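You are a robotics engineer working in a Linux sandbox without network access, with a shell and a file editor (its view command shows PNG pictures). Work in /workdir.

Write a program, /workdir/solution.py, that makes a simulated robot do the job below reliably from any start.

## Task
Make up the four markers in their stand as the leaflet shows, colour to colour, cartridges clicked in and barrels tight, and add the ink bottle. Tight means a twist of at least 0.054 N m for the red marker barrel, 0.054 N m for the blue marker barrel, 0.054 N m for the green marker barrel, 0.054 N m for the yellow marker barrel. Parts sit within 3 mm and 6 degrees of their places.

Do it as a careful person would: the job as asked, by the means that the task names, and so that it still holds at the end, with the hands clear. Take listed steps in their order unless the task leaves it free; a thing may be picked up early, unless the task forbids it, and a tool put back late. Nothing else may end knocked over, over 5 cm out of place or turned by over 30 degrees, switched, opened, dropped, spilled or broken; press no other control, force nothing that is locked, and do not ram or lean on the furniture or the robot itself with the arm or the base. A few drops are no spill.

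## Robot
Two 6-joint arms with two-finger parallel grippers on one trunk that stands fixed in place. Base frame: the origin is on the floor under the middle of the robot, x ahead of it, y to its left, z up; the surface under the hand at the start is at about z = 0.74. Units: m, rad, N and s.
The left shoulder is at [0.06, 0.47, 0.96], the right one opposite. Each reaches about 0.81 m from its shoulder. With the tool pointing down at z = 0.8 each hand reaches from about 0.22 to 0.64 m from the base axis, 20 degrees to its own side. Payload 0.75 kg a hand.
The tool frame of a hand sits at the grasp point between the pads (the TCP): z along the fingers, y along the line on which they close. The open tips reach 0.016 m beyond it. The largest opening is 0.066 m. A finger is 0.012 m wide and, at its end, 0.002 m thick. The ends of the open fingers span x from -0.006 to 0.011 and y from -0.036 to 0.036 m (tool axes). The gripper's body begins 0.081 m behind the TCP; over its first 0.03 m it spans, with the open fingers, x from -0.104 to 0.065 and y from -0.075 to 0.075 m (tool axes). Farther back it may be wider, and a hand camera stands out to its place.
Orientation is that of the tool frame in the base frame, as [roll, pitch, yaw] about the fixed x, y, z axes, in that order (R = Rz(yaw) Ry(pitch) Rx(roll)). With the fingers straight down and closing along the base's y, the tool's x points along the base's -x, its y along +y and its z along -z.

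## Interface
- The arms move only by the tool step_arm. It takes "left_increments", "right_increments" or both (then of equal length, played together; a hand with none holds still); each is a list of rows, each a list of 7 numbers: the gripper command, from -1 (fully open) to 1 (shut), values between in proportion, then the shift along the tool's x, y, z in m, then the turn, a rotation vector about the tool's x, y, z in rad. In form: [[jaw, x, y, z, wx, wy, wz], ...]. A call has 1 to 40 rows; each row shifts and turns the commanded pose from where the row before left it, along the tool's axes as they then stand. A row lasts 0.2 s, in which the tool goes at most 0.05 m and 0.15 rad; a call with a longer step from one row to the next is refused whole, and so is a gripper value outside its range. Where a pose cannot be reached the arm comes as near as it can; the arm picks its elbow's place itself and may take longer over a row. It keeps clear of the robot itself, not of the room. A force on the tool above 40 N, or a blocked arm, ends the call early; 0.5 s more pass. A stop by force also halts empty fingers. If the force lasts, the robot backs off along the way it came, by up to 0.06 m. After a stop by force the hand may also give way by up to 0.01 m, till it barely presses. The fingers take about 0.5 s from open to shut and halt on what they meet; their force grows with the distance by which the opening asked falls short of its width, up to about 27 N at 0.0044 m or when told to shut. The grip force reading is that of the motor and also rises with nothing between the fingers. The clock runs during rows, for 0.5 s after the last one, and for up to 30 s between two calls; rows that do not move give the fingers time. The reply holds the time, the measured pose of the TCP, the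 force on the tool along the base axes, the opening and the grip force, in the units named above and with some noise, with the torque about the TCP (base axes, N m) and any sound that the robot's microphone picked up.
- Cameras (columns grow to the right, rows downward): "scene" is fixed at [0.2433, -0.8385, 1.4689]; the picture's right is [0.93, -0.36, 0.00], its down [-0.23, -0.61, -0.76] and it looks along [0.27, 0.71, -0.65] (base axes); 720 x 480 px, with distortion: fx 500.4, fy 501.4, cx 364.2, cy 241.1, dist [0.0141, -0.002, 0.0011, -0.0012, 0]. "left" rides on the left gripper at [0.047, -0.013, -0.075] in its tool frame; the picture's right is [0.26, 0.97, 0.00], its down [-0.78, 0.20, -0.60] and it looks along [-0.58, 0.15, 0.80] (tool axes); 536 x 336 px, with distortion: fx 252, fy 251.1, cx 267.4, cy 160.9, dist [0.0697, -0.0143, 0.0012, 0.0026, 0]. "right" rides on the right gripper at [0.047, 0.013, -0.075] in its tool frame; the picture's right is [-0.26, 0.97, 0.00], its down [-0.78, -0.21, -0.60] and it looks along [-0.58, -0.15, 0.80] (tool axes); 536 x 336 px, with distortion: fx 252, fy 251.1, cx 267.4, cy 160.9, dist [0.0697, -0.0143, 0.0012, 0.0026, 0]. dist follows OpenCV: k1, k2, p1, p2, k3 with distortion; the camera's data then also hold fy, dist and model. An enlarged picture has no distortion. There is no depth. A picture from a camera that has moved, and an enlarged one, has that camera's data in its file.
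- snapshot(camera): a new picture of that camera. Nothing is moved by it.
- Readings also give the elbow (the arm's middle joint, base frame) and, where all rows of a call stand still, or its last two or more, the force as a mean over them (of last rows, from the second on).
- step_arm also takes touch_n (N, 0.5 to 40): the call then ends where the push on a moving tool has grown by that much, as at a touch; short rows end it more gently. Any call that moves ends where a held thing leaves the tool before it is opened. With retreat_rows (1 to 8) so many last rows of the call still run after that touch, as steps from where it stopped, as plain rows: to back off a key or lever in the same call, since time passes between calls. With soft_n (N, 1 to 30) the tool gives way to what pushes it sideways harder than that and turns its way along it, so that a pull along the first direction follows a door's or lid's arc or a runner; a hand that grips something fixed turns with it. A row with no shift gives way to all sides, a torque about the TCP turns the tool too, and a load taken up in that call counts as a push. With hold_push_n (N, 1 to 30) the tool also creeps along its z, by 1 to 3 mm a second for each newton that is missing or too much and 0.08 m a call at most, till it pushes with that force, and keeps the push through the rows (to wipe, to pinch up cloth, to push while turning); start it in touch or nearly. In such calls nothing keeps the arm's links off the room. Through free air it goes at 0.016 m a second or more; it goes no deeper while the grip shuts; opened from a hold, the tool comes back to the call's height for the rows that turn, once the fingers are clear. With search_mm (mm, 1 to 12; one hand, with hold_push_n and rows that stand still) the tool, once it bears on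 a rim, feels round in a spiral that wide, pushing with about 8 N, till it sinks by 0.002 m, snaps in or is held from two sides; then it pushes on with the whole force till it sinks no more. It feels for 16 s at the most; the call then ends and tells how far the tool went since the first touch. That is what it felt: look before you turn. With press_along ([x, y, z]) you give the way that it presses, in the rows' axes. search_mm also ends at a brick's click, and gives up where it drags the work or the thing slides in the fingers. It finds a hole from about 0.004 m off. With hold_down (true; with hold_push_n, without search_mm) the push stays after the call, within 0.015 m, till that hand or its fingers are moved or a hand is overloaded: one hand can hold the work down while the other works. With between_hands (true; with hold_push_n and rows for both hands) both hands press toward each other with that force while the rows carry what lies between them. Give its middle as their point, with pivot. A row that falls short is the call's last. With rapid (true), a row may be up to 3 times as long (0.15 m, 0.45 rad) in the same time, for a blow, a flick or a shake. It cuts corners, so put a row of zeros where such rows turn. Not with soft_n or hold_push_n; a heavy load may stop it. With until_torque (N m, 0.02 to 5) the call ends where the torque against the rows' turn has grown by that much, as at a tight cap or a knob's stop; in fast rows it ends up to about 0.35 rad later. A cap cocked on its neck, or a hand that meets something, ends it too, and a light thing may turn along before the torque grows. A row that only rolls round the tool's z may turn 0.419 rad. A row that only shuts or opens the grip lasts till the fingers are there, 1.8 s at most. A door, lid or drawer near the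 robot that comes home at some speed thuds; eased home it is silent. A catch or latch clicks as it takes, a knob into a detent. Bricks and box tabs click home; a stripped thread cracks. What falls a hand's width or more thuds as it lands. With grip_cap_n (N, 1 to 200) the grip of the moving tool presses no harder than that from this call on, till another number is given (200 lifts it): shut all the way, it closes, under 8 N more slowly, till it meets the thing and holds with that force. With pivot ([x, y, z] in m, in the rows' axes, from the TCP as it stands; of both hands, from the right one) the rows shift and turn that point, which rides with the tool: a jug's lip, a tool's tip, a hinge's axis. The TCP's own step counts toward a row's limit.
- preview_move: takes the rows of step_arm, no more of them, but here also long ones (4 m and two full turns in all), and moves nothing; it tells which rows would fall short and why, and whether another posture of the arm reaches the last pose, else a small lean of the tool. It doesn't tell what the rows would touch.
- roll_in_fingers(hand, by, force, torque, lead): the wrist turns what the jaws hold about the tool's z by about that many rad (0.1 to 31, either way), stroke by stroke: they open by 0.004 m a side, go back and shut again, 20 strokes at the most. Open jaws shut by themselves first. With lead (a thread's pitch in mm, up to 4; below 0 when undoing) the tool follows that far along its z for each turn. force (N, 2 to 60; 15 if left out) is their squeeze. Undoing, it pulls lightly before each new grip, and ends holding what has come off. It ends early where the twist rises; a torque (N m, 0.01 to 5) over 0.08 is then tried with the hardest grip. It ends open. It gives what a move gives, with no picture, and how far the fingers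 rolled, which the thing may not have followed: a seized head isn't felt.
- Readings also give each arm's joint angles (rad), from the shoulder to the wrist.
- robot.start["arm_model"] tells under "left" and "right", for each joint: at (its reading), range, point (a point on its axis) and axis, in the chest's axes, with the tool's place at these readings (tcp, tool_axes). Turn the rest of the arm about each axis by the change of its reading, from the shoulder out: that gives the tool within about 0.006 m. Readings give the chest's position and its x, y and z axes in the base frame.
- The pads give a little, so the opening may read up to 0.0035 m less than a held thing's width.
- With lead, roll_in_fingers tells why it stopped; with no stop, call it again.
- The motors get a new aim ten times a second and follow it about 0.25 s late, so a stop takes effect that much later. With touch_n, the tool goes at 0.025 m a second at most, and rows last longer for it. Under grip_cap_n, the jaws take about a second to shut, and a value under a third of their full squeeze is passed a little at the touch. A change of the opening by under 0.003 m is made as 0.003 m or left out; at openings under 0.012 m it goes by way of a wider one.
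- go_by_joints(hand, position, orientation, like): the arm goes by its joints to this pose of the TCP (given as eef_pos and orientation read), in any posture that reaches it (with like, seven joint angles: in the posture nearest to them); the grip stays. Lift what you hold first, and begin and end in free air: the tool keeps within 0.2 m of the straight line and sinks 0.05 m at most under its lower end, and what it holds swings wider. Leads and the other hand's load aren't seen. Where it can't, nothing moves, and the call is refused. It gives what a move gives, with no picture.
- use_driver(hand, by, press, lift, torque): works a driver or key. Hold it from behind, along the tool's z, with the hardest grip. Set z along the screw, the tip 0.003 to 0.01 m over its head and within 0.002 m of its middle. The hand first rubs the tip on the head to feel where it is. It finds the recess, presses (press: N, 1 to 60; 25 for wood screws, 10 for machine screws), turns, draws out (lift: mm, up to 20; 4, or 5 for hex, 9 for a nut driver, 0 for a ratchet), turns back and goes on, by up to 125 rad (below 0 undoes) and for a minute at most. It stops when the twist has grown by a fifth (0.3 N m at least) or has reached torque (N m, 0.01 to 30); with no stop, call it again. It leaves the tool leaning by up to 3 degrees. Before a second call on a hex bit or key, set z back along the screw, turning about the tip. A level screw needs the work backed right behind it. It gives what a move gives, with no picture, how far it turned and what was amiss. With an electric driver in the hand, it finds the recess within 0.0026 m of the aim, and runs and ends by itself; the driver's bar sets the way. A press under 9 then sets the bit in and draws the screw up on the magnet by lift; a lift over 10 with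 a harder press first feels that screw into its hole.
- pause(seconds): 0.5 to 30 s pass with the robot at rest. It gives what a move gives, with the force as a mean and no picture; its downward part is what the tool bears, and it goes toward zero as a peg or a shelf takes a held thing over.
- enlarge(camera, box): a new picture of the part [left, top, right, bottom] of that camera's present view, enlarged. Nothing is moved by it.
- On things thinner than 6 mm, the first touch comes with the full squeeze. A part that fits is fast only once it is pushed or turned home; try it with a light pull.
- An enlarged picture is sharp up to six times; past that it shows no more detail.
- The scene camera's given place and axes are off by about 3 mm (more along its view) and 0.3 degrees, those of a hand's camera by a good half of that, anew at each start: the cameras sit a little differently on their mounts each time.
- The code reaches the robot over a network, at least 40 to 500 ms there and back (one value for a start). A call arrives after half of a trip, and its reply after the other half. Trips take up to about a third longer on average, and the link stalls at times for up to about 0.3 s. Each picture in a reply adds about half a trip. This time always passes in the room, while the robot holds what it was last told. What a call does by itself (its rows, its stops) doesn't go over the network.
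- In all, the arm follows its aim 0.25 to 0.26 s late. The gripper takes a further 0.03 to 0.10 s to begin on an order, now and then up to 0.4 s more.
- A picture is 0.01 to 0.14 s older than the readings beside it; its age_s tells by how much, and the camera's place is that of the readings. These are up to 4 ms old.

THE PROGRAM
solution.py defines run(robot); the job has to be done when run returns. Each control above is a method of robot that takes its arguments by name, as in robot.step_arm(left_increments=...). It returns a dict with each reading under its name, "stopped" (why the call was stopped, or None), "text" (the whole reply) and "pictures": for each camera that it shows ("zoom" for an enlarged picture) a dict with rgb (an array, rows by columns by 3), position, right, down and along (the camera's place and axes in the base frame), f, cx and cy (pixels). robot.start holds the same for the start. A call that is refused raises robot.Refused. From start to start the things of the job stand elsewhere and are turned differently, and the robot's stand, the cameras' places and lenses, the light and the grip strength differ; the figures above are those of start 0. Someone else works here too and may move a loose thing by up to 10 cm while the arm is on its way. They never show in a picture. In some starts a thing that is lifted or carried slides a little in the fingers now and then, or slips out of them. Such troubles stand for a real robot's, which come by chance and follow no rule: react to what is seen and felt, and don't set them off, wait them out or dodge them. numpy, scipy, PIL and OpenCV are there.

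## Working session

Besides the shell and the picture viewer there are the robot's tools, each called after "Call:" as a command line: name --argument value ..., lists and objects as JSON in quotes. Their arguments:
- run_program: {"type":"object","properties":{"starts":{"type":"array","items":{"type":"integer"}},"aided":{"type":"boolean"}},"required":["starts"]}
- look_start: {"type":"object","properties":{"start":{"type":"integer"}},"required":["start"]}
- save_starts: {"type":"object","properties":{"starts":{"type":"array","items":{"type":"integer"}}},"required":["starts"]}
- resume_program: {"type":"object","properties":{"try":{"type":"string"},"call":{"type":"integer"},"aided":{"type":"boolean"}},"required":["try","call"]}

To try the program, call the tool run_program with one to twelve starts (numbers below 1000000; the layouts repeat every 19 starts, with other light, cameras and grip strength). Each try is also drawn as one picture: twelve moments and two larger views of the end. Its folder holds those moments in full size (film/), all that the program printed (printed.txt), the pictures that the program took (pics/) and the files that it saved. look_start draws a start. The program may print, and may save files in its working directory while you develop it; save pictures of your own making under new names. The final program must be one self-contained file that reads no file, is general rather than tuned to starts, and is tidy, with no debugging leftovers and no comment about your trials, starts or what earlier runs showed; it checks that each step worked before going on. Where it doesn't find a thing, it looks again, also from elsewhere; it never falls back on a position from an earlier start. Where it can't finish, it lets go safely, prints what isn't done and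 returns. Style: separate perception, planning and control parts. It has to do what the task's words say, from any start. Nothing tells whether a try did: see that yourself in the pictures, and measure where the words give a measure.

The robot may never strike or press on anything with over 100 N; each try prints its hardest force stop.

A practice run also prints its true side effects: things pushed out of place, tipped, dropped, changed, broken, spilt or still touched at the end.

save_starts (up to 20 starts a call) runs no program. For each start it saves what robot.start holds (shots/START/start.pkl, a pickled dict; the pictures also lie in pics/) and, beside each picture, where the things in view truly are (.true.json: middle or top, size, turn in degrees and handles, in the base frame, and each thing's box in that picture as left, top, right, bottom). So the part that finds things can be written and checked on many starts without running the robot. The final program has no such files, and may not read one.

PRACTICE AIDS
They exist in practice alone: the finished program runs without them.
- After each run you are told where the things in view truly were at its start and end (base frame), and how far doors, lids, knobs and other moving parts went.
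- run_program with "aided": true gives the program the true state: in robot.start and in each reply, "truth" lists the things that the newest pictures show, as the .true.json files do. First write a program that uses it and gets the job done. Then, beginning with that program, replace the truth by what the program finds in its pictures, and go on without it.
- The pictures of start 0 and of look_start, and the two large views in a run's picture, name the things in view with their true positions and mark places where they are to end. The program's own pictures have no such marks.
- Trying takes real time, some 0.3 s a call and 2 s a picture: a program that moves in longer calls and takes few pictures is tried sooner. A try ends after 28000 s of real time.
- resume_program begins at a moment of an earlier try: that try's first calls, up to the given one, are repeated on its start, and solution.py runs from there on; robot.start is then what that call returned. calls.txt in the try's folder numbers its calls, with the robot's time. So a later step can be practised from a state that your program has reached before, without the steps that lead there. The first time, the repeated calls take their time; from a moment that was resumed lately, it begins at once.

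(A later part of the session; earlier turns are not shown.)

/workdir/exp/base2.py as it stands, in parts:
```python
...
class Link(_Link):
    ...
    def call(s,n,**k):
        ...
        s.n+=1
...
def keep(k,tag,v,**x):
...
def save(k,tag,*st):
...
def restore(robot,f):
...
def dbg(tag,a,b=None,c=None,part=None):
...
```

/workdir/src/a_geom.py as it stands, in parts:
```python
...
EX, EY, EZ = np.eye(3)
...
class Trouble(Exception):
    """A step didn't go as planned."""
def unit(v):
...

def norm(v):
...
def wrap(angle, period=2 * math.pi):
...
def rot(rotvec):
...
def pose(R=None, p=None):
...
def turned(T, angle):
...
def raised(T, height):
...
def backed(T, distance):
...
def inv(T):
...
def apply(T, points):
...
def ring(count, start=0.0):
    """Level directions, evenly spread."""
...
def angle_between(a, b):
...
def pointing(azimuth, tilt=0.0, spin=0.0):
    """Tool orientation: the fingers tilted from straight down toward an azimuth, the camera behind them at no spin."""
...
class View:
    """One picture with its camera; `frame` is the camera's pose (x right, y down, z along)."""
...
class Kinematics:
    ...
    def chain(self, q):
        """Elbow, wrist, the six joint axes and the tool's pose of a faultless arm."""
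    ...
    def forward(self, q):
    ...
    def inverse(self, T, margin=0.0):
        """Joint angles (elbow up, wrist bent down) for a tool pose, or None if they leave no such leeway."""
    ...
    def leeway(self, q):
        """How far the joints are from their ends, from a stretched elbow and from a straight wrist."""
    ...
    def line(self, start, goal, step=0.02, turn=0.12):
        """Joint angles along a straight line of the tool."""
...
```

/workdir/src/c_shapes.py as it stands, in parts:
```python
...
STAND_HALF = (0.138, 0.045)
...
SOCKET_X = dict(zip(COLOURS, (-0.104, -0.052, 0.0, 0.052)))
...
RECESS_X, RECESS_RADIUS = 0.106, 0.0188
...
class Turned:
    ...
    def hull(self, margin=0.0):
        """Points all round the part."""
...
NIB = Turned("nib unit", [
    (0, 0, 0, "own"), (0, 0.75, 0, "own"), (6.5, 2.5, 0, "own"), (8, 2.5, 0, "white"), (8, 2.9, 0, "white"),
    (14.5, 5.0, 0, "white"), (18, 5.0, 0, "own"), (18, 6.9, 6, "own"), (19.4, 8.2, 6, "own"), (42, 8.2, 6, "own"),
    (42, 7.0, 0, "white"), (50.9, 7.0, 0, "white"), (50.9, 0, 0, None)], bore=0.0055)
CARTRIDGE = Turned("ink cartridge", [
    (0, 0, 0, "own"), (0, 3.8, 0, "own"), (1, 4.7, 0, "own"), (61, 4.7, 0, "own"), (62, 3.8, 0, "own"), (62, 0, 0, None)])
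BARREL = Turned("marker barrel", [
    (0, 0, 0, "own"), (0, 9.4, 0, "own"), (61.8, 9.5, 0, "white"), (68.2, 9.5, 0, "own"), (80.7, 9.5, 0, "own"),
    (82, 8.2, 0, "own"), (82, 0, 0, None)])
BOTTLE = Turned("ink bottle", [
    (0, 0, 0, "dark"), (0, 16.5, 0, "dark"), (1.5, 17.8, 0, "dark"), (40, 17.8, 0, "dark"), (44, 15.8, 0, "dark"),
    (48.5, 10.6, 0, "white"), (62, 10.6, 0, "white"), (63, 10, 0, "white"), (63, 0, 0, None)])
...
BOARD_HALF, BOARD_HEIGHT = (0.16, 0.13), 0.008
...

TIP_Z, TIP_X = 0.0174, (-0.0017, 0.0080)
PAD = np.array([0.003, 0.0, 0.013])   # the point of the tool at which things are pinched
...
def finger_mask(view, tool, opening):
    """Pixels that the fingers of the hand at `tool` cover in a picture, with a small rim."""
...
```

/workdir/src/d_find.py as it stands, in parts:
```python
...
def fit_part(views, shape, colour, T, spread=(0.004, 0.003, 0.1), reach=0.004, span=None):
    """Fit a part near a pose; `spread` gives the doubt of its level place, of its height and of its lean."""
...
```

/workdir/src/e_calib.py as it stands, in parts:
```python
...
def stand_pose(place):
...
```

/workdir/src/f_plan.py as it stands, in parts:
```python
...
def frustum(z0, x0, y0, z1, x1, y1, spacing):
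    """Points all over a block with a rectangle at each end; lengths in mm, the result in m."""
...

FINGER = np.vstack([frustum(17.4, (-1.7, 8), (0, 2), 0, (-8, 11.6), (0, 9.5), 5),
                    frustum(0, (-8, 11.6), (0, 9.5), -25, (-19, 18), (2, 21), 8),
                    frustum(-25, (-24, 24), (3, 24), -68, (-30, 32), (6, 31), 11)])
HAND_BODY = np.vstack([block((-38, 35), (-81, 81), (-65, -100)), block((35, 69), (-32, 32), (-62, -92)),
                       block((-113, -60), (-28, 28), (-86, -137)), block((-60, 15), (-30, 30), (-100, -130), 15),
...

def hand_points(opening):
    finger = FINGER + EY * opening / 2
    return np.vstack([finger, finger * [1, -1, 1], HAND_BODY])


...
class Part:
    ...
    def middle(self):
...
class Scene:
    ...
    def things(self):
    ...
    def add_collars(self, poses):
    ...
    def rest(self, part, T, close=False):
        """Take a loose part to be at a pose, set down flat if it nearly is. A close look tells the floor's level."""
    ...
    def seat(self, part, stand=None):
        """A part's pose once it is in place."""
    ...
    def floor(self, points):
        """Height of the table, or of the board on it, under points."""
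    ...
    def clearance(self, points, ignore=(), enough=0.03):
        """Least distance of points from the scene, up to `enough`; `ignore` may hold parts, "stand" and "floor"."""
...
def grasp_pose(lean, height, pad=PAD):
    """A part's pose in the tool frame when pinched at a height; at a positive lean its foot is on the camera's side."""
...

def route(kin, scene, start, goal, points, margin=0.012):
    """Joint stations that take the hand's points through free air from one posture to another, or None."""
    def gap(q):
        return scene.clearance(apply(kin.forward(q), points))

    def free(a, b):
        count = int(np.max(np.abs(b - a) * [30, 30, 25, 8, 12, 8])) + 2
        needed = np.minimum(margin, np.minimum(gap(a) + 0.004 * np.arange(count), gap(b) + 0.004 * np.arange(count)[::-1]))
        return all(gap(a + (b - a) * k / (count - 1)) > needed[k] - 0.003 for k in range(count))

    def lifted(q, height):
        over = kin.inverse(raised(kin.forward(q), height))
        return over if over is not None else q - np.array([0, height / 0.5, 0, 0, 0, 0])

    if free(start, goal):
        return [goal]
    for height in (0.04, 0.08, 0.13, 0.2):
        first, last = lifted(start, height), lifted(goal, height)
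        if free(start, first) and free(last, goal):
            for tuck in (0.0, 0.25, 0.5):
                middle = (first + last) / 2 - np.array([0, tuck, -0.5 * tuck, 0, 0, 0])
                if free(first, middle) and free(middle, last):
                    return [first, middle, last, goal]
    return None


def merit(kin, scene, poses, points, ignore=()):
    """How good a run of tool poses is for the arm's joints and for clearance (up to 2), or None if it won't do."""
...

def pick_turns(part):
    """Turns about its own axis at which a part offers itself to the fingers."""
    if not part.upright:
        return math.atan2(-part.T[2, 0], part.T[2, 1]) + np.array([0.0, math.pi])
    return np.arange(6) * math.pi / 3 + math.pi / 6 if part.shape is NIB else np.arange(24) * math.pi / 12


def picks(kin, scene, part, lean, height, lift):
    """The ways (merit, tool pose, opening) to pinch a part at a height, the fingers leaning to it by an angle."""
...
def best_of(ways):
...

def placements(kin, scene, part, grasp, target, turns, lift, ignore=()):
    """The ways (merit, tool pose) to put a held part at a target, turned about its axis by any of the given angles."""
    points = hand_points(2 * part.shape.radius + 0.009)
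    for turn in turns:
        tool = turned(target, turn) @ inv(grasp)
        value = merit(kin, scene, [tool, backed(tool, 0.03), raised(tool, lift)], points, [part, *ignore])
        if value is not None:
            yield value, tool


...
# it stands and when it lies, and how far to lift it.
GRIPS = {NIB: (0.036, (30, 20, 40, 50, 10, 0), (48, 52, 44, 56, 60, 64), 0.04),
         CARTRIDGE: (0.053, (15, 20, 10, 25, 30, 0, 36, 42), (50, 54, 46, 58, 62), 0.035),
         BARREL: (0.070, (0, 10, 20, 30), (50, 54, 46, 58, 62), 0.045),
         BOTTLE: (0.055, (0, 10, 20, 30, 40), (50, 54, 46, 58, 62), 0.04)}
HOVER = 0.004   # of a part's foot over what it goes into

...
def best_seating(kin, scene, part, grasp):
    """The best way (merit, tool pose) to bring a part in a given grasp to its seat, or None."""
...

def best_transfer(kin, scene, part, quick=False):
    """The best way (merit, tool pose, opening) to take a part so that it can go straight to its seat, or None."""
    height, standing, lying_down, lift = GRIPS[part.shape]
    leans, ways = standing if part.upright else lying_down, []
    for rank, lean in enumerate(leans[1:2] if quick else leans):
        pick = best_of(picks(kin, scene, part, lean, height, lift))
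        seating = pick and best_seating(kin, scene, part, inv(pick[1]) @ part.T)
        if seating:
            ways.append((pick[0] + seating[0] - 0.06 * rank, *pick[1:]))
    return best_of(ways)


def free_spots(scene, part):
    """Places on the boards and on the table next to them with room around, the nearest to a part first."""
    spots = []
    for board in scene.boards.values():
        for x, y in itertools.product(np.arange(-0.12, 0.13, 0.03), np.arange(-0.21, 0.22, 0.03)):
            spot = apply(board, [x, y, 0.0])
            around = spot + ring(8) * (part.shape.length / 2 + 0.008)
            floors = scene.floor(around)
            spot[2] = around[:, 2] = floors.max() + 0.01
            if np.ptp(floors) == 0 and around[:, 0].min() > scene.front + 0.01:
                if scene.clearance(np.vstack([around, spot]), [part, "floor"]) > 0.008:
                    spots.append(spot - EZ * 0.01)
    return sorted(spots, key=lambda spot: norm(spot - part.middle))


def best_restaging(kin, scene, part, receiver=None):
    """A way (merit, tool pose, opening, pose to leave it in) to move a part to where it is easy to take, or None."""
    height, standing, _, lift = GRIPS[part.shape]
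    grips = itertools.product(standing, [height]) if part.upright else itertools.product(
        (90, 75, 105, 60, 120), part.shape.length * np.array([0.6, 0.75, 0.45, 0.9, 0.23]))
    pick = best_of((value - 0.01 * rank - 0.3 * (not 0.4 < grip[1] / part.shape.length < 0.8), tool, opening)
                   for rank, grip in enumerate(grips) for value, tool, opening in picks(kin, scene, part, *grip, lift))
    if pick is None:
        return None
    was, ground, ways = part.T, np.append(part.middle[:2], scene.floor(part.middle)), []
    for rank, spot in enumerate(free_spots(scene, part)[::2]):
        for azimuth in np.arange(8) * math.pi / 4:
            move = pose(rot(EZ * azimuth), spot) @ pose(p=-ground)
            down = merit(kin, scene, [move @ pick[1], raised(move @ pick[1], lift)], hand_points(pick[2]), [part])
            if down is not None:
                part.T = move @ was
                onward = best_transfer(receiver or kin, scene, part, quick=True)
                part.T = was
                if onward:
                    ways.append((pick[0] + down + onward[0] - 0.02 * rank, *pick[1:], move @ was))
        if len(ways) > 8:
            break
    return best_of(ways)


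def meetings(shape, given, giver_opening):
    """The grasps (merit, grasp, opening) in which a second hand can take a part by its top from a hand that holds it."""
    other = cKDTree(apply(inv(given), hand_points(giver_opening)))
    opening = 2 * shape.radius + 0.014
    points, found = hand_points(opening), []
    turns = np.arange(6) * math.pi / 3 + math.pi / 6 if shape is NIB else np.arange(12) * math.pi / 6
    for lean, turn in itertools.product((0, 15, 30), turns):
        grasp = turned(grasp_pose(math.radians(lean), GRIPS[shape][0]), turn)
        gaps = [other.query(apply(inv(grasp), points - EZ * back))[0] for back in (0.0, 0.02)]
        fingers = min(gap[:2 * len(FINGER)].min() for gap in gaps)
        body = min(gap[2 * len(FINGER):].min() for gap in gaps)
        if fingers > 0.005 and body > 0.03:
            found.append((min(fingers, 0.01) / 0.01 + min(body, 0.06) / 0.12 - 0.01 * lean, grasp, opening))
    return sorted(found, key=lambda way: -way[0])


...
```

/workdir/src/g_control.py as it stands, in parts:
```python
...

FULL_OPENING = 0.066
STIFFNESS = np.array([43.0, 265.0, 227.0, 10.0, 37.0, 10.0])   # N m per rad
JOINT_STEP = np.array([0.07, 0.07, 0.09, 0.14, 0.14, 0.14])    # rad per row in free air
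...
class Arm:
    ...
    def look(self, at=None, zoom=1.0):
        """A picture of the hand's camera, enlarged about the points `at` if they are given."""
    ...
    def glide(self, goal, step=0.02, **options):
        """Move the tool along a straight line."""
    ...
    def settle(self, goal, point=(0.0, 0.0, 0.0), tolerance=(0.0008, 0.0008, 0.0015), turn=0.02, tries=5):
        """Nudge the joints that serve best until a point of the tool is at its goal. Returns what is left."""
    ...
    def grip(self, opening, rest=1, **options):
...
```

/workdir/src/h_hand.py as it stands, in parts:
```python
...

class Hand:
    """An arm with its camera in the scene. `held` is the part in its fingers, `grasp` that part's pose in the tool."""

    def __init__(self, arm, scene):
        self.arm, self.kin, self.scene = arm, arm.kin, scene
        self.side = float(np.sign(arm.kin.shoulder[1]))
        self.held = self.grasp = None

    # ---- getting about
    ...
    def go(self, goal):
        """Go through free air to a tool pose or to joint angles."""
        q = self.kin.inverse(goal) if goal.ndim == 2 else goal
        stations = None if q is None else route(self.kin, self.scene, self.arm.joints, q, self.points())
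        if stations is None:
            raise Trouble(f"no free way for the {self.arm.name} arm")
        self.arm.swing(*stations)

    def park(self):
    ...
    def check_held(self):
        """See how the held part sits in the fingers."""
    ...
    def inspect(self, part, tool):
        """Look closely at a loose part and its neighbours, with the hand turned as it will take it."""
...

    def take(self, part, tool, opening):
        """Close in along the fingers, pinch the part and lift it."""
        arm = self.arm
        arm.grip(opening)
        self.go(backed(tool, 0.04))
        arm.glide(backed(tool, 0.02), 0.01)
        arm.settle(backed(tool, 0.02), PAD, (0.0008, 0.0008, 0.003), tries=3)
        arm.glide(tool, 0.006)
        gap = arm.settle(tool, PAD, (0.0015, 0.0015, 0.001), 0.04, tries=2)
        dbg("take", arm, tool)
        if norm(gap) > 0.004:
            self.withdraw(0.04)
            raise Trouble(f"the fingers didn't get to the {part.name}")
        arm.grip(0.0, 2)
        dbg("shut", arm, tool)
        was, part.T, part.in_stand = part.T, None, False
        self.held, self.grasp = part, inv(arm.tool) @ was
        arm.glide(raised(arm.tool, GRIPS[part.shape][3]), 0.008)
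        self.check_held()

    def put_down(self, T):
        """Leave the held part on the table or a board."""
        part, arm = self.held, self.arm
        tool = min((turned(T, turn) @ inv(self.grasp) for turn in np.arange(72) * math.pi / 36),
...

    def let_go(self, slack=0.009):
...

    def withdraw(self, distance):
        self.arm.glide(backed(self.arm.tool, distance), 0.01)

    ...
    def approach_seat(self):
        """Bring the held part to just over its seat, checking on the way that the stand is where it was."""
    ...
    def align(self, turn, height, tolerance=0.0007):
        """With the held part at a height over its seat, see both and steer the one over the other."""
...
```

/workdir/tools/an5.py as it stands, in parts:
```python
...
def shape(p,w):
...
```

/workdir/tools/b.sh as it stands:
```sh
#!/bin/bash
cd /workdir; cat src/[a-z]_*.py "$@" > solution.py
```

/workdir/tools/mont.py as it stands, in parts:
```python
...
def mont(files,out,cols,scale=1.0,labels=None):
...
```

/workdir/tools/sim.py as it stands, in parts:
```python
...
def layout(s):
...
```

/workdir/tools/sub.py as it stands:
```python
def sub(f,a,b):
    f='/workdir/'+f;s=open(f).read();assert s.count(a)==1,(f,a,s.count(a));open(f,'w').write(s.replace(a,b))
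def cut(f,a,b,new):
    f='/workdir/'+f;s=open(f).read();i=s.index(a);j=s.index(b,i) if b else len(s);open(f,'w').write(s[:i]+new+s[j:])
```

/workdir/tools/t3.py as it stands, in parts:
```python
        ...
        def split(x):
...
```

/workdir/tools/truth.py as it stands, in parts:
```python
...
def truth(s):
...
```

```bash
cd /workdir; python - <<'E'
exec(open('/workdir/tools/sub.py').read())
f='src/f_plan.py'
cut(f,'FINGER = np.vstack','HAND_BODY =','''def finger_points(fineness):
    return np.vstack([frustum(17.4, (-1.7, 8), (0, 2), 0, (-8, 11.6), (0, 9.5), 5 / fineness),
                      frustum(0, (-8, 11.6), (0, 9.5), -25, (-19, 18), (2, 21), 8 / fineness),
                      frustum(-25, (-24, 24), (3, 24), -68, (-30, 32), (6, 31), 11 / fineness)])


FINGER, FINE_FINGER = finger_points(1), finger_points(3)
''')
sub(f,'''def hand_points(opening):
    finger = FINGER + EY * opening / 2
''','''def hand_points(opening, finger=FINGER):
    finger = finger + EY * opening / 2
''')
cut(f,'def route(','    def free(','''def arm_points(kin, q, points):
    """Points over an arm's forearm and its hand."""
    elbow, wrist = kin.chain(q)[:2]
    forearm = np.linspace(elbow, wrist, 12)[:, None] + 0.035 * np.vstack([np.eye(3), -np.eye(3)])
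    return np.vstack([forearm.reshape(-1, 3), apply(kin.forward(q), points)])


def route(kin, scene, start, goal, points, others, margin=0.012):
    """Joint stations that take the hand through free air, clear of the `others` points too, or None."""
    others = cKDTree(others)

    def gap(q):
        cloud = arm_points(kin, q, points)
        return min(scene.clearance(cloud), others.query(cloud, distance_upper_bound=0.06)[0].min() - 0.02)

''')
cut(f,'def meetings(',None,'''def meetings(shape, given):
    """The grasps (merit, grasp) in which a second hand can take a part by its top from a hand that holds it."""
    width = 2 * shape.radius
    other = cKDTree(apply(inv(given), hand_points(width + 0.004, FINE_FINGER)))
    points, found = np.vstack([hand_points(width), hand_points(width + MEETING_SLACK)]), []
    needed = np.where(points[:, 2] > -0.012, 0.0025, 0.012)
    turns = np.arange(6) * math.pi / 3 + math.pi / 6 if shape is NIB else np.arange(12) * math.pi / 6
    for lean, turn in itertools.product((0, 15, 30), turns):
        grasp = turned(grasp_pose(math.radians(lean), GRIPS[shape][0]), turn)
        room = min(np.min(other.query(apply(inv(grasp), points - EZ * back), distance_upper_bound=0.04)[0] / needed)
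                   for back in (0.0, 0.015, 0.04))
        if room > 1:
            found.append((0.5 * min(room, 2.5) - 0.01 * lean, grasp))
    return sorted(found, key=lambda way: -way[0])


def best_handover(giver, taker, scene, part, given):
    """The best way (merit, giver's tool pose, taker's grasp) to pass a held part on in the air, or None."""
    ways, side = [], np.sign(taker.shoulder[1])
    for value, grasp in meetings(part.shape, given):
        seating = best_seating(taker, scene, part, grasp)
        if seating is None:
            continue
        for x, azimuth, tilt, spin in itertools.product((0.37, 0.43), -side * np.radians([60, 90, 120]),
                                                        (0.4, 0.7, 1.0), np.arange(12) * math.pi / 6):
            taking = pose(pointing(azimuth, tilt, spin), [x, 0.0, MEETING_HEIGHT])
            giving = taking @ grasp @ inv(given)
            joints = [giver.inverse(giving, 0.15), taker.inverse(taking, 0.15)]
            if all(q is not None for q in joints) and giver.inverse(backed(giving, 0.08), 0.1) is not None:
                if taker.inverse(backed(taking, 0.08), 0.1) is not None:
                    ease = sum(min(kin.leeway(q), 0.4) - 0.1 * abs(q[3]) for kin, q in zip((giver, taker), joints))
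                    ways.append((value + seating[0] + ease, giving, grasp))
        if len(ways) > 40:
            break
    for way in sorted(ways, key=lambda way: -way[0]):
        if all(scene.clearance(apply(T, hand_points(0.03))) > 0.02 for T in (way[1], way[1] @ given @ inv(way[2]))):
            return way
    return None


def best_offer(giver, taker, scene, part):
    """The best way (merit, tool pose, opening) to take a lying part so that the other hand can seat it, or None."""
    ways = [(value - 0.08 * rank, tool, opening) for rank, lean in enumerate(OFFER_LEANS) for sign in (1, -1)
            for value, tool, opening in picks(giver, scene, part, sign * lean, OFFER_HEIGHT[part.shape], GRIPS[part.shape][3])]
    for way in sorted(ways, key=lambda way: -way[0])[:4]:
        if best_handover(giver, taker, scene, part, inv(way[1]) @ part.T):
            return way
    return None
''')
sub(f,'''HOVER = 0.004''','''OFFER_LEANS = (110, 120, 100, 130, 90)   # of fingers that take a lying part to hand it on, away from its top
OFFER_HEIGHT = {NIB: 0.023, CARTRIDGE: 0.030, BARREL: 0.038, BOTTLE: 0.022}
MEETING_HEIGHT, MEETING_SLACK = 0.90, 0.012
HOVER = 0.004''')
sub(f,'GRIPS = {NIB: (0.036,','GRIPS = {NIB: (0.038,')
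f='src/h_hand.py'
sub(f,'''        self.held = self.grasp = None
''','''        self.held = self.grasp = self.partner = None
''')
sub(f,'''        stations = None if q is None else route(self.kin, self.scene, self.arm.joints, q, self.points())
''','''        others = arm_points(self.partner.kin, self.partner.arm.joints, self.partner.points())
        stations = None if q is None else route(self.kin, self.scene, self.arm.joints, q, self.points(), others)
''')
sub(f,'''    def put_down(self, T):''','''    def receive(self):
        """Take over the part that the other hand holds."""
        giver, arm, part = self.partner, self.arm, self.partner.held
        way = best_handover(giver.kin, self.kin, self.scene, part, giver.grasp)
        if way is None:
            raise Trouble(f"the {part.name} can't be handed over as it is held")
        _, giving, grasp = way
        arm.grip(2 * part.shape.radius + MEETING_SLACK)
        giver.go(backed(giving, 0.06))
        self.go(backed(giving @ giver.grasp @ inv(grasp), 0.08))
        giver.arm.glide(giving)
        giver.check_held()
        T = giver.arm.tool @ giver.grasp
        for back in (0.04, 0.022):
            arm.glide(backed(T @ inv(grasp), back), 0.01)
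            view = arm.look(apply(T, part.shape.hull(0.008)), 4.0)
            view.hidden = np.maximum(view.hidden, finger_mask(view, giver.arm.tool, giver.arm.opening))
            fit = fit_part([view], part.shape, part.colour, T, (0.002, 0.002, 0.015), 0.004, (-1, 1))
            dbg("meet", view, fit, T, part)
            if fit.support > 0.5:
                T = fit.T
        tool = T @ inv(grasp)
        arm.settle(backed(tool, 0.02), PAD, tries=3)
        arm.glide(tool, 0.006)
        gap = arm.settle(tool, PAD, (0.001, 0.001, 0.001), 0.04, tries=3)
        dbg("receive", arm, tool)
        arm.grip(0.0, 2)
        dbg("shut", arm, tool)
        self.held, self.grasp = part, inv(arm.tool) @ T
        giver.let_go()
        giver.withdraw(0.07)
        self.check_held()

    def put_down(self, T):''')
E
cat > exp/e17.py <<'E'
def rel(k,p):
    t=k.truth[p.name];s=k.truth['marker stand'];S=pose(rot(EZ*np.radians(s['yaw'])),np.array(s['centre'])+[0,0,.02])
    return ((apply(inv(S),t['centre'])-[SOCKET_X.get(p.colour,RECESS_X),0,p.shape.length/2])*1000).round(1).tolist(),round(wrap(t['yaw']-s['yaw'],60),1),t['tilt']
def run(robot):
    k,HL,HR,sc=restore(robot,'/workdir/runs/017_start10/state_survey.pkl');L,R=HL.arm,HR.arm;sc.collars=[];sc.level=0;HL.partner,HR.partner=HR,HL
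    sc.add_collars([pose(p=p) for p in [[0.416, 0.352, 0.748], [0.414, 0.201, 0.748], [0.344, 0.202, 0.748], [0.512, 0.312, 0.748], [0.51, 0.254, 0.748], [0.512, 0.37, 0.748], [0.509, 0.195, 0.748], [0.343, 0.353, 0.748]]])
    for c in('red','blue'):
        p=sc.parts[NIB,c];w=best_offer(L.kin,R.kin,sc,p);print(c,w and (w[0],w[2],np.degrees(angle_between(w[1][:3,2],-p.T[:3,2]))))
        L.grip(w[2]);HL.inspect(p,w[1]);w=best_offer(L.kin,R.kin,sc,p)
        HL.take(p,*w[1:]);HR.receive();keep(k,'scene',View(k.call('snapshot',camera='scene')['pictures']['scene']));HL.park();save(k,'got'+c,HL,HR,sc);turn=HR.approach_seat()
        goal=HR.align(turn,.033);print(rel(k,p));goal=raised(goal,-.018);R.glide(goal,.004);R.settle(goal,apply(HR.grasp,EZ*.018),(.0008,.0008,.002));dbg('low',R,goal);keep(k,'low',R.look());print(rel(k,p))
        goal=raised(goal,-.016);R.glide(goal,.003);dbg('down',R,goal);keep(k,'in',R.look());print(rel(k,p))
        HR.let_go();HR.withdraw(.04);keep(k,'out',R.look());print('END',rel(k,p))
        p.T=sc.seat(p);p.in_stand=True;HR.park();save(k,'nib'+c,HL,HR,sc)
E
tools/b.sh exp/base2.py exp/e17.py
```

```text
(no output)
```

Call:
resume_program --try "017_start10" --call 54 --aided true

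```text
start 10: the program crashed; ended at 146 s after 0 calls; force stops 0; side effects: none; picture: runs/023_start10/film.png
truly, at the start (base frame, m): marker stand middle [0.405, -0.015, 0.76], turned 66.0 degrees; red nib unit middle [0.401, 0.368, 0.756], turned -37.0 degrees; blue nib unit middle [0.393, 0.308, 0.756], turned -4.0 degrees; green nib unit middle [0.356, 0.247, 0.756], turned 108.0 degrees; yellow nib unit middle [0.354, 0.305, 0.756], turned 102.0 degrees; ink bottle middle [0.313, -0.446, 0.779], turned -9.0 degrees; red ink cartridge middle [0.511, 0.255, 0.779], turned -90.0 degrees; red marker barrel middle [0.442, -0.407, 0.789], turned -83.0 degrees; blue ink cartridge middle [0.512, 0.371, 0.779], turned -90.0 degrees; blue marker barrel middle [0.43, -0.318, 0.789], turned -83.0 degrees; green ink cartridge middle [0.51, 0.197, 0.779], turned -90.0 degrees; green marker barrel middle [0.346, -0.329, 0.789], turned -83.0 degrees; yellow ink cartridge middle [0.511, 0.313, 0.779], turned -90.0 degrees; yellow marker barrel middle [0.358, -0.418, 0.789], turned -83.0 degrees; parts board middle [0.456, 0.286, 0.753], turned -90.0 degrees; parts board middle [0.454, -0.385, 0.752], turned -83.0 degrees
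truly, at the end (base frame, m): marker stand middle [0.405, -0.015, 0.76], turned 66.0 degrees; red nib unit middle [0.401, 0.368, 0.756], turned -37.0 degrees; blue nib unit middle [0.393, 0.308, 0.756], turned -4.0 degrees; green nib unit middle [0.356, 0.247, 0.756], turned 108.0 degrees; yellow nib unit middle [0.354, 0.305, 0.756], turned 102.0 degrees; ink bottle middle [0.313, -0.446, 0.779], turned -9.0 degrees; red ink cartridge middle [0.511, 0.255, 0.779], turned -90.0 degrees; red marker barrel middle [0.442, -0.407, 0.789], turned -83.0 degrees; blue ink cartridge middle [0.512, 0.371, 0.779], turned -90.0 degrees; blue marker barrel middle [0.43, -0.318, 0.789], turned -83.0 degrees; green ink cartridge middle [0.51, 0.197, 0.779], turned -90.0 degrees; green marker barrel middle [0.346, -0.329, 0.789], turned -83.0 degrees; yellow ink cartridge middle [0.511, 0.313, 0.779], turned -90.0 degrees; yellow marker barrel middle [0.358, -0.418, 0.789], turned -83.0 degrees; parts board middle [0.454, -0.385, 0.752], turned -83.0 degrees; parts board middle [0.456, 0.286, 0.753], turned -90.0 degrees
red None
Traceback (most recent call last):
  File "solution.py", line 1844, in run
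    L.grip(w[2]);HL.inspect(p,w[1]);w=best_offer(L.kin,R.kin,sc,p)
           ~^^^
TypeError: 'NoneType' object is not subscriptable
```

```bash
cd /workdir; cat > tools/t11.py <<'E'
exec(open('/workdir/tools/sim.py').read().split("if __name__")[0])
for s in range(19):
    L,R,sc=layout(s);sc.stand=stand_pose([max(.38,sc.front+.1),-.1,.9]);log=[];t0=time.time()
    for i in range(4):
        P=[p for p in sc.things() if p.shape is NIB and not p.in_stand]
        if not P: break
        W=[(best_offer(L,R,sc,p),p) for p in P]
        w=best_of((w[0],p,w) for w,p in W if w)
        if not w: log.append(('STUCK',[(p.colour,best_transfer(L,sc,p) is not None) for p in P]));break
        p=w[1];log.append(f'{p.colour} {w[0]:.1f} op{w[2][2]*1000:.0f} l{np.degrees(angle_between(w[2][1][:3,2],-p.T[:3,2])):.0f}');p.T=sc.seat(p);p.in_stand=True
    print(s,log,round(time.time()-t0,1))
E
python tools/t11.py
```

```text
0 ['blue 2.1 op35 l100', 'green 2.0 op35 l90', ('STUCK', [('red', False), ('yellow', True)])] 1.3
1 ['green 2.2 op35 l110', 'yellow 2.2 op35 l110', 'blue 2.0 op35 l90', ('STUCK', [('red', False)])] 2.2
2 ['blue 2.2 op35 l110', 'green 2.2 op35 l110', 'yellow 2.2 op35 l110', 'red 2.1 op35 l100'] 2.7
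3 ['blue 2.2 op35 l110', 'green 2.2 op35 l110', 'red 2.1 op35 l100', 'yellow 2.1 op35 l100'] 2.8
4 ['red 2.2 op35 l110', 'blue 1.7 op26 l110', ('STUCK', [('green', False)])] 1.3
5 ['blue 2.2 op35 l110', 'yellow 2.2 op35 l110', 'green 2.2 op35 l110', ('STUCK', [('red', False)])] 1.9
6 ['green 2.2 op35 l110', 'yellow 2.2 op35 l110', 'red 2.1 op35 l100', ('STUCK', [('blue', False)])] 2.2
7 ['green 2.2 op35 l110', 'yellow 2.2 op35 l110', 'red 2.2 op35 l110', ('STUCK', [('blue', False)])] 1.9
8 ['red 2.2 op35 l110', 'blue 2.2 op35 l110', 'green 2.0 op35 l90', 'yellow 2.2 op35 l110'] 3.1
9 ['yellow 2.2 op35 l110', 'green 2.1 op35 l110', 'blue 2.1 op35 l100', 'red 2.1 op35 l100'] 3.0
10 ['green 2.2 op35 l110', 'yellow 2.1 op35 l120', 'blue 2.2 op35 l110', ('STUCK', [('red', False)])] 1.6
11 ['red 2.2 op35 l110', 'green 2.2 op35 l110', 'yellow 2.2 op35 l110', 'blue 1.8 op26 l110'] 2.9
12 ['green 2.2 op35 l110', 'yellow 2.0 op35 l130', 'blue 1.4 op26 l90', ('STUCK', [('red', False)])] 2.0
13 ['yellow 2.2 op35 l110', 'blue 2.1 op35 l110', ('STUCK', [('green', False)])] 1.1
14 ['blue 2.0 op35 l90', 'yellow 2.0 op35 l90', ('STUCK', [('red', False), ('green', False)])] 1.4
15 ['red 2.2 op35 l110', 'yellow 2.2 op35 l110', 'green 2.2 op35 l100', 'blue 2.1 op35 l100'] 3.0
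16 ['blue 2.2 op35 l110', 'yellow 2.2 op35 l110', ('STUCK', [('red', False), ('green', False)])] 1.3
17 ['green 2.2 op35 l110', 'yellow 2.2 op35 l110', 'blue 2.1 op35 l100', 'red 1.8 op26 l120'] 2.2
18 ['green 2.0 op35 l100', 'red 2.2 op35 l110', 'yellow 2.0 op35 l120', ('STUCK', [('blue', False)])] 1.5
```

```bash
cd /workdir; cat > tools/top.py <<'E'
def top(sc,x0=.2,x1=.7,y0=-.0,y1=.5,k=900,hands=(),text='',stands=()):
    im=np.full((int((x1-x0)*k),int((y1-y0)*k),3),245,np.uint8)
    def px(P): P=np.asarray(P);return np.round(np.stack([(y1-P[...,1])*k,(x1-P[...,0])*k],-1)*8).astype(np.int32)
    def box(T,h,c,th=-1):
        q=px(apply(T,[[a*h[0],b*h[1],0] for a,b in((1,1),(1,-1),(-1,-1),(-1,1))]))
        cv2.fillConvexPoly(im,q,c,cv2.LINE_AA,3) if th<0 else cv2.polylines(im,[q],True,c,th,cv2.LINE_AA,3)
    for B in sc.boards.values(): box(B,BOARD_HALF,(200,215,235))
    for x in(sc.front,sc.back): cv2.line(im,tuple(px([x,y0])//8),tuple(px([x,y1])//8),(120,120,120),1)
    if sc.stand is not None:
        box(sc.stand,STAND_HALF,(190,150,100));cv2.circle(im,tuple(px(apply(sc.stand,[RECESS_X,0,0]))//8),int(.018*k),(90,60,30),-1)
    for S,c in stands: box(S,STAND_HALF,c,1)
    C=dict(red=(220,30,30),blue=(30,70,220),green=(20,150,60),yellow=(220,190,0))
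    for p in sc.things():
        for lo,hi,r in p.shape.cylinders:
            P=apply(p.T,np.vstack([ring(16)*r+EZ*lo,ring(16)*r+EZ*hi]));cv2.fillConvexPoly(im,cv2.convexHull(px(P)),C.get(p.colour,(110,90,60)),cv2.LINE_AA,3)
    for P in hands:
        for q in px(P[P[:,2]<.79])//8: cv2.circle(im,tuple(q),1,(0,0,0),-1)
    cv2.putText(im,text,(3,14),0,.5,(0,0,0));return im
E
cat > tools/t13.py <<'E'
exec(open('/workdir/tools/sim.py').read().split("if __name__")[0]);exec(open('/workdir/tools/top.py').read())
ims=[]
for s,c in((0,'red'),(1,'red'),(4,'green'),(5,'red'),(6,'blue'),(7,'blue'),(10,'red'),(12,'red'),(13,'green'),(14,'red green'),(16,'red green'),(18,'blue')):
    L,R,sc=layout(s);b=sc.boards[1][:3,3];ims.append(top(sc,b[0]-.22,b[0]+.08,b[1]-.15,b[1]+.15,1000,text=f'{s} {c}')[:298,:298])
mont(ims,'v/a.png',4,1)
E
python tools/t13.py
```

```text
(no output)
```

View /workdir/v/a.png

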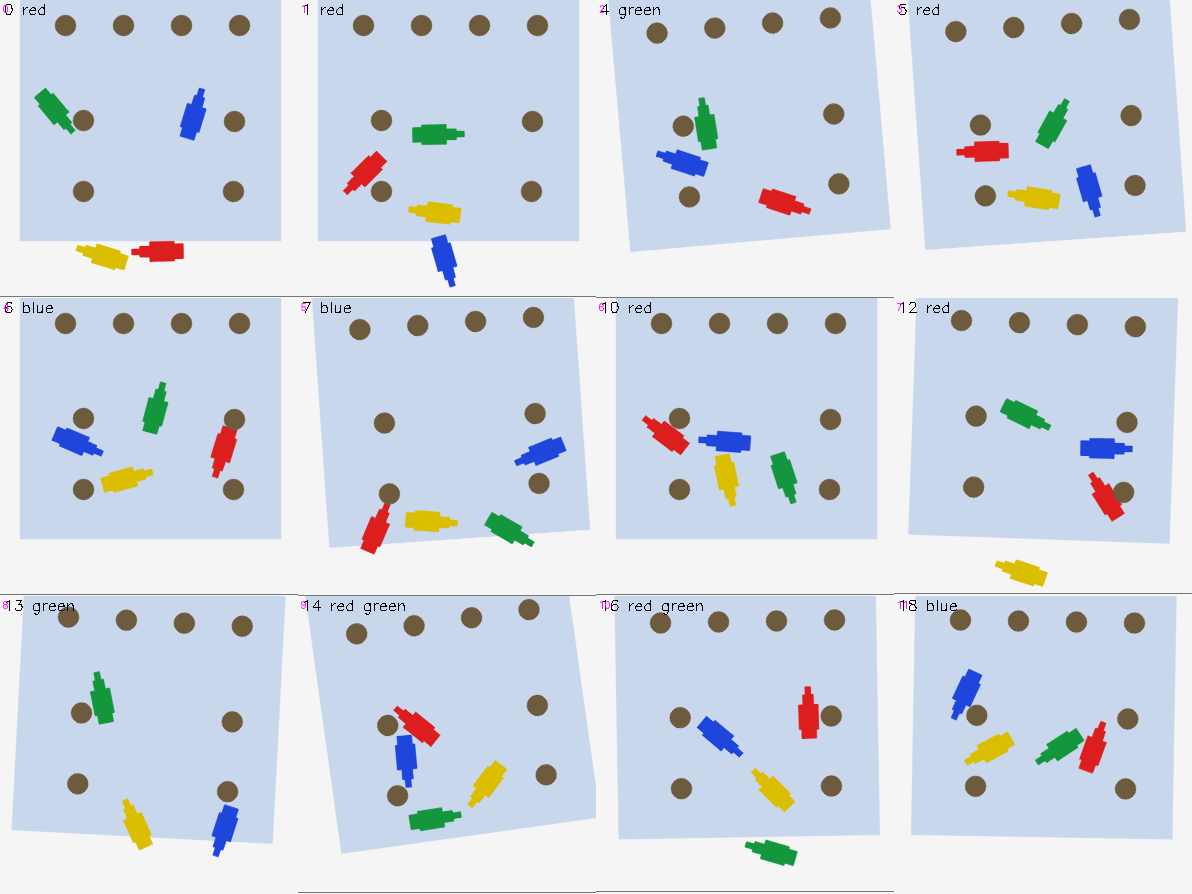

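```bash
cd /workdir; python - <<'E'
exec(open('/workdir/tools/sub.py').read())
f='src/f_plan.py'
cut(f,'def pick_turns(','def placements(','''class Pick:
    """A way to pinch a part: the tool's pose, the part's width between the fingers and the opening to come in with."""

    def __init__(self, merit, tool, width, opening):
        self.merit, self.tool, self.width, self.opening = merit, tool, width, opening
        self.leave = None   # where the part is to be put down again, if it is only being moved


def best_pick(options):
    return max(options, key=lambda pick: pick.merit, default=None)


def best_of(ways):
    return max(ways, key=lambda way: way[0], default=None)


def try_pick(kin, scene, part, tool, width, cost=0.0):
    """The pick near a tool pose with the widest opening that there is room for, if there is any."""
    if tool[2, 2] > -0.5 or kin.inverse(tool, 0.04) is None:
        return None
    for slack in (0.016, 0.011, 0.007):
        opening = min(width + slack, FULL_OPENING)
        tips = apply(tool, [[x, side * opening / 2, TIP_Z] for side in (-1, 1) for x in TIP_X])
        lift = max(0.0, np.max(scene.floor(tips) + scene.level + 0.0025 - tips[:, 2]))
        if not part.upright and tips[:, 2].reshape(2, 2).min(1).mean() + lift > apply(tool, PAD)[2] - 0.0018:
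            continue
        T = raised(tool, lift)
        poses = [T, backed(T, 0.02), backed(T, 0.05), raised(T, GRIPS[part.shape][3])]
        value = merit(kin, scene, poses, hand_points(opening), [part])
        if value is not None:
            return Pick(value + 40 * slack - cost, T, width, opening)
    return None


def picks(kin, scene, part, lean, height, cost=0.0):
    """The ways to pinch a part across its axis at a height, the fingers leaning to it by an angle."""
    low, high, radii = part.shape.cylinders.T
    width = 2 * radii[(high > height - 0.0065) & (part.upright | (low < height + 0.0065))].max()
    if not part.upright:
        level = math.atan2(-part.T[2, 0], part.T[2, 1])
        turns = [(level + flip + tilt, 3 * abs(tilt)) for flip in (0.0, math.pi) for tilt in (0.0, -0.15, 0.15)]
    elif part.shape is NIB:
        turns = [(turn, 0.0) for turn in np.arange(6) * math.pi / 3 + math.pi / 6]
    else:
        turns = [(turn, 0.0) for turn in np.arange(24) * math.pi / 12]
    options = (try_pick(kin, scene, part, turned(part.T, turn) @ inv(grasp_pose(math.radians(lean), height)), width,
                        cost + extra) for turn, extra in turns)
    return [pick for pick in options if pick]


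def lengthwise_picks(kin, scene, part, cost):
    """The ways to pinch a short lying part by its two ends."""
    if part.upright or part.shape.length > FULL_OPENING - 0.01:
        return []
    options = []
    for sign, tilt in itertools.product((1, -1), (0.0, -0.3, 0.3)):
        y = sign * part.T[:3, 2]
        z = rot(y * tilt) @ unit(y * y[2] - EZ)
        tool = pose(np.column_stack([np.cross(y, z), y, z]), part.middle) @ pose(p=-PAD)
        options.append(try_pick(kin, scene, part, tool, part.shape.length, cost + abs(tilt)))
    return [pick for pick in options if pick]


''')
cut(f,'def best_transfer(','def free_spots(','''def best_transfer(kin, scene, part, quick=False):
    """The best pick from which a part can go straight to its seat, or None."""
    height, standing, lying_down, _ = GRIPS[part.shape]
    leans, options = standing if part.upright else lying_down, []
    for rank, lean in enumerate(leans[:3] if quick else leans):
        pick = best_pick(picks(kin, scene, part, lean, height, 0.06 * rank))
        seating = pick and best_seating(kin, scene, part, inv(pick.tool) @ part.T)
        if seating:
            pick.merit += seating[0] - 2
            options.append(pick)
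    return best_pick(options)


''')
cut(f,'def best_restaging(','def meetings(','''def best_restaging(kin, scene, part, onward):
    """A pick that moves a part to where `onward()` finds a good way to take it, or None."""
    height, standing, _, lift = GRIPS[part.shape]
    if part.upright:
        options = [pick for rank, lean in enumerate(standing) for pick in picks(kin, scene, part, lean, height, 0.06 * rank)]
    else:
        options = lengthwise_picks(kin, scene, part, 0.7)
        for lean, share in itertools.product((90, 75, 105, 60, 120), (0.6, 0.75, 0.45, 0.87, 0.96)):
            cost = 0.004 * abs(lean - 90) + abs(share - 0.6)
            options += picks(kin, scene, part, lean, share * part.shape.length, cost)
    pick = best_pick(options)
    if pick is None:
        return None
    was, ways = part.T, []
    ground = pose(p=[*part.middle[:2], apply(was, part.shape.hull())[:, 2].min()])
    for rank, spot in enumerate(free_spots(scene, part)[::2]):
        for turn in np.arange(-3, 5) * math.pi / 4:
            move = pose(rot(EZ * turn), spot) @ inv(ground)
            tool = move @ pick.tool
            down = merit(kin, scene, [tool, raised(tool, lift)], hand_points(pick.opening), [part, "floor"])
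            if down is not None:
                part.T = move @ was
                following = onward()
                part.T = was
                if following:
                    ways.append((down + following.merit - 0.03 * rank - 0.03 * abs(turn), move @ was))
        if len(ways) > 8:
            break
    if not ways:
        return None
    pick.leave = best_of(ways)[1]
    return pick


''')
cut(f,'def best_offer(',None,'''def best_offer(giver, taker, scene, part, quick=False):
    """The best pick of a lying part from which the other hand can take it over and seat it, or None."""
    options = [pick for rank, lean in enumerate(OFFER_LEANS[:1] if quick else OFFER_LEANS) for sign in (1, -1)
               for pick in picks(giver, scene, part, sign * lean, OFFER_HEIGHT[part.shape], 0.08 * rank)]
    for pick in sorted(options, key=lambda pick: -pick.merit)[:4]:
        if quick or best_handover(giver, taker, scene, part, inv(pick.tool) @ part.T):
            return pick
    return None
''')
sub(f,'OFFER_LEANS = (110, 120, 100, 130, 90)','OFFER_LEANS = (110, 120, 100, 130, 90)')
sub('src/g_control.py','FULL_OPENING = 0.066\n','')
sub('src/c_shapes.py','TIP_Z, TIP_X =','FULL_OPENING = 0.066\nTIP_Z, TIP_X =')
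f='src/h_hand.py'
cut(f,'    def take(self','    def receive(','''    def take(self, part, pick):
        """Close in along the fingers, pinch the part and lift it."""
        arm, tool = self.arm, pick.tool
        arm.grip(pick.opening)
        self.go(backed(tool, 0.04))
        arm.glide(backed(tool, 0.02), 0.01)
        arm.settle(backed(tool, 0.02), PAD, (0.0008, 0.0008, 0.003), tries=3)
        arm.glide(tool, 0.006)
        gap = arm.settle(tool, PAD, (0.0015, 0.0015, 0.001), 0.04, tries=2)
        dbg("take", arm, tool)
        if norm(gap) > 0.004:
            self.withdraw(0.04)
            raise Trouble(f"the fingers didn't get to the {part.name}")
        arm.grip(0.0, 2, grip_cap_n=GENTLE_GRIP if pick.leave is not None else FULL_GRIP)
        dbg("shut", arm, tool)
        was, part.T, part.in_stand = part.T, None, False
        self.held, self.grasp = part, inv(arm.tool) @ was
        arm.glide(raised(arm.tool, GRIPS[part.shape][3]), 0.008)

''')
cut(f,'    def put_down(self','    def withdraw(','''    def put_down(self, T):
        """Leave the held part on the table or a board."""
        part, arm, tool = self.held, self.arm, raised(T, 0.0007) @ inv(self.grasp)
        self.go(raised(tool, 0.03))
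        arm.glide(tool, 0.006)
        arm.settle(tool, PAD, (0.004, 0.004, 0.001), 0.06, tries=2)
        left = arm.tool @ self.grasp
        self.let_go()
        self.scene.rest(part, left)
        self.withdraw(0.03)

    def let_go(self, slack=0.01):
        self.arm.grip(self.arm.opening + slack, 3)
        self.held = None

''')
sub(f,'class Hand:','GENTLE_GRIP, FULL_GRIP = 5, 200\n\n\nclass Hand:')
sub(f,'''        arm.grip(0.0, 2)
        dbg("shut", arm, tool)
        self.held, self.grasp = part, inv(arm.tool) @ T''','''        arm.grip(0.0, 2, grip_cap_n=FULL_GRIP)
        dbg("shut", arm, tool)
        self.held, self.grasp = part, inv(arm.tool) @ T''')
E
cat > tools/t11.py <<'E'
exec(open('/workdir/tools/sim.py').read().split("if __name__")[0])
for s in range(19):
    L,R,sc=layout(s);sc.stand=stand_pose([max(.38,sc.front+.1),-.1,.9]);log=[];t0=time.time()
    for i in range(8):
        P=[p for p in sc.things() if p.shape is NIB and not p.in_stand]
        if not P: break
        W=[(best_offer(L,R,sc,p),p) for p in P]
        w=best_of((w.merit,p,w) for w,p in W if w)
        if not w:
            W=[(best_restaging(L,sc,p,lambda:best_offer(L,R,sc,p,True)),p) for p in P]
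            w=best_of((w.merit,p,w) for w,p in W if w)
            if not w: log.append(('STUCK',[(p.colour,best_transfer(L,sc,p) is not None) for p in P]));break
            p=w[1];G=inv(w[2].tool)@p.T;log.append(f'RE-{p.colour} {w[0]:.1f} w{w[2].width*1000:.0f} op{w[2].opening*1000:.0f} l{np.degrees(angle_between(w[2].tool[:3,2],-p.T[:3,2])):.0f} h{apply(inv(G),PAD)[2]*1000:.0f}');sc.rest(p,w[2].leave);continue
        p=w[1];log.append(f'{p.colour[0]} {w[0]:.1f}');p.T=sc.seat(p);p.in_stand=True
    print(s,log,round(time.time()-t0,1))
E
python tools/t11.py
```

```text
0 ['b 2.1', 'g 2.0', 'RE-yellow 1.9 w19 op30 l90 h44', 'y 2.2', 'RE-red 1.6 w51 op66 l90 h25', 'r 2.2'] 4.7
1 ['g 2.2', 'y 2.2', 'b 2.0', 'RE-red 2.0 w14 op30 l90 h49', 'r 2.2'] 5.1
2 ['b 2.2', 'g 2.2', 'y 2.2', 'r 2.1'] 4.1
3 ['b 2.2', 'g 2.2', 'r 2.1', 'y 2.1'] 3.9
4 ['r 2.2', 'b 1.7', 'RE-green 2.0 w14 op30 l90 h49', 'g 2.2'] 3.5
5 ['b 2.2', 'y 2.2', 'g 2.2', 'RE-red 2.0 w14 op30 l90 h49', 'r 2.2'] 4.7
6 ['g 2.2', 'y 2.2', 'r 2.1', 'RE-blue 1.8 w14 op30 l75 h49', 'b 2.2'] 4.9
7 ['g 2.2', 'y 2.2', 'r 2.2', 'RE-blue 2.0 w19 op35 l105 h38', 'b 2.2'] 4.8
8 ['r 2.2', 'b 2.2', 'g 2.0', 'y 2.2'] 4.6
9 ['y 2.2', 'g 2.1', 'b 2.1', 'r 2.1'] 4.2
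10 ['g 2.2', 'y 2.1', 'b 2.2', 'RE-red 1.9 w14 op30 l90 h49', 'r 2.2'] 4.5
11 ['r 2.2', 'g 2.2', 'y 2.2', 'b 1.8'] 4.5
12 ['g 2.2', 'y 2.0', 'b 1.4', 'RE-red 1.6 w51 op66 l90 h25', 'r 2.2'] 4.8
13 ['y 2.2', 'b 2.1', 'RE-green 1.6 w51 op66 l90 h25', 'g 2.2'] 3.2
14 ['b 2.0', 'y 2.0', 'g 1.7', 'r 1.3'] 4.5
15 ['r 2.2', 'y 2.2', 'g 2.2', 'b 2.1'] 4.4
16 ['b 2.2', 'y 2.2', 'RE-red 1.8 w14 op30 l75 h49', 'r 2.2', 'RE-green 1.7 w14 op30 l120 h49', 'g 2.2'] 6.3
17 ['g 2.2', 'y 2.2', 'b 2.1', 'r 1.8'] 3.5
18 ['g 2.0', 'r 2.2', 'y 2.0', 'RE-blue 2.2 w19 op35 l90 h38', 'b 2.2'] 3.9
```

```bash
cd /workdir; python - <<'E'
exec(open('/workdir/tools/sub.py').read())
f='exp/e17.py'
cut(f,"    for c in('red','blue'):","        goal=HR.align",'''    for i in range(4):
        P=[p for p in sc.things() if p.shape is NIB and not p.in_stand]
        w=best_of((w.merit,p,w) for p in P for w in [best_offer(L.kin,R.kin,sc,p)] if w)
        if not w:
            _,p,w=best_of((w.merit,p,w) for p in P for w in [best_restaging(L.kin,sc,p,lambda:best_offer(L.kin,R.kin,sc,p,True))] if w)
            L.grip(w.opening);HL.inspect(p,w.tool);w=best_restaging(L.kin,sc,p,lambda:best_offer(L.kin,R.kin,sc,p,True));HL.take(p,w);HL.put_down(w.leave);w=best_offer(L.kin,R.kin,sc,p)
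        else: _,p,w=w
        c=p.colour;print(c,w.merit,w.opening,np.degrees(angle_between(w.tool[:3,2],-p.T[:3,2])))
        L.grip(w.opening);HL.inspect(p,w.tool);w=best_offer(L.kin,R.kin,sc,p)
        HL.take(p,w);HL.check_held();HR.receive();keep(k,'scene',View(k.call('snapshot',camera='scene')['pictures']['scene']));HL.park();save(k,'got'+c,HL,HR,sc);turn=HR.approach_seat()
''')
E
tools/b.sh exp/base2.py exp/e17.py
```

```text
(no output)
```

Call:
resume_program --try "017_start10" --call 54 --aided true

```text
start 10: the program crashed; ended at 186 s after 19 calls; force stops 0; side effects: markers nib2 is still touched; picture: runs/024_start10/film.png
truly, at the start (base frame, m): marker stand middle [0.405, -0.015, 0.76], turned 66.0 degrees; red nib unit middle [0.401, 0.368, 0.756], turned -37.0 degrees; blue nib unit middle [0.393, 0.308, 0.756], turned -4.0 degrees; green nib unit middle [0.356, 0.247, 0.756], turned 108.0 degrees; yellow nib unit middle [0.354, 0.305, 0.756], turned 102.0 degrees; ink bottle middle [0.313, -0.446, 0.779], turned -9.0 degrees; red ink cartridge middle [0.511, 0.255, 0.779], turned -90.0 degrees; red marker barrel middle [0.442, -0.407, 0.789], turned -83.0 degrees; blue ink cartridge middle [0.512, 0.371, 0.779], turned -90.0 degrees; blue marker barrel middle [0.43, -0.318, 0.789], turned -83.0 degrees; green ink cartridge middle [0.51, 0.197, 0.779], turned -90.0 degrees; green marker barrel middle [0.346, -0.329, 0.789], turned -83.0 degrees; yellow ink cartridge middle [0.511, 0.313, 0.779], turned -90.0 degrees; yellow marker barrel middle [0.358, -0.418, 0.789], turned -83.0 degrees; parts board middle [0.456, 0.286, 0.753], turned -90.0 degrees; parts board middle [0.454, -0.385, 0.752], turned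 -83.0 degrees
truly, at the end (base frame, m): marker stand middle [0.405, -0.015, 0.76], turned 66.0 degrees; red nib unit middle [0.401, 0.368, 0.756], turned -37.0 degrees; blue nib unit middle [0.393, 0.308, 0.756], turned -4.0 degrees; green nib unit middle [0.375, 0.017, 0.877], turned -33.0 degrees; yellow nib unit middle [0.354, 0.305, 0.756], turned 102.0 degrees; ink bottle middle [0.313, -0.446, 0.779], turned -9.0 degrees; red marker barrel middle [0.442, -0.407, 0.789], turned -83.0 degrees; blue marker barrel middle [0.43, -0.318, 0.789], turned -83.0 degrees; green marker barrel middle [0.346, -0.329, 0.789], turned -83.0 degrees; yellow ink cartridge middle [0.511, 0.313, 0.779], turned -90.0 degrees; yellow marker barrel middle [0.358, -0.418, 0.789], turned -83.0 degrees; parts board middle [0.456, 0.286, 0.753], turned -90.0 degrees; marker set leaflet middle [0.774, -0.032, 0.873], turned -89.0 degrees; parts board middle [0.454, -0.385, 0.752], turned -83.0 degrees
green 2.1990169943749414 0.03493708882941972 109.9999999999583
  inspect 57 v1 ([-0.1, -0.2, -0.7, -0.4, 0.1, -0.2], 0.9, 158) ([0.356, 0.247, 0.756], 108.0, 90)
  take 65 [ 1.1 -0.  -1. ] lag [ 3.  9. 11.  1.  4. -6.] F [-0.3, -0.9, 2.8] w 0.0351
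  shut 66 [ 0.9  0.2 -1.2] lag [ 3.  9. 10.  1.  4.  1.] F [0.5, 0.3, 4.4] w 0.0174
  held 68 v2 ([0.0, -0.2, 0.5, 0.1, 0.1, 59.8], 0.75, 106) ([0.356, 0.245, 0.796], 108.0, 90)
  held 73 v3 ([-0.2, -0.3, 0.2, -0.4, -0.0, 48.8], 0.76, 100) ([0.375, 0.017, 0.877], -33.0, 41)
Traceback (most recent call last):
  File "solution.py", line 1894, in run
    HL.take(p,w);HL.check_held();HR.receive();keep(k,'scene',View(k.call('snapshot',camera='scene')['pictures']['scene']));HL.park();save(k,'got'+c,HL,HR,sc);turn=HR.approach_seat()
                                 ~~~~~~~~~~^^
  File "solution.py", line 1712, in receive
    arm.glide(backed(T @ inv(grasp), back), 0.01)
    ~~~~~~~~~^^^^^^^^^^^^^^^^^^^^^^^^^^^^^^^^^^^^
  File "solution.py", line 1517, in glide
    return self.follow(self.kin.line(self.tool, goal, step), **options)
                       ~~~~~~~~~~~~~^^^^^^^^^^^^^^^^^^^^^^^
  File "solution.py", line 254, in line
    raise Trouble("a pose is out of reach")
<run_path>.Trouble: a pose is out of reach
```

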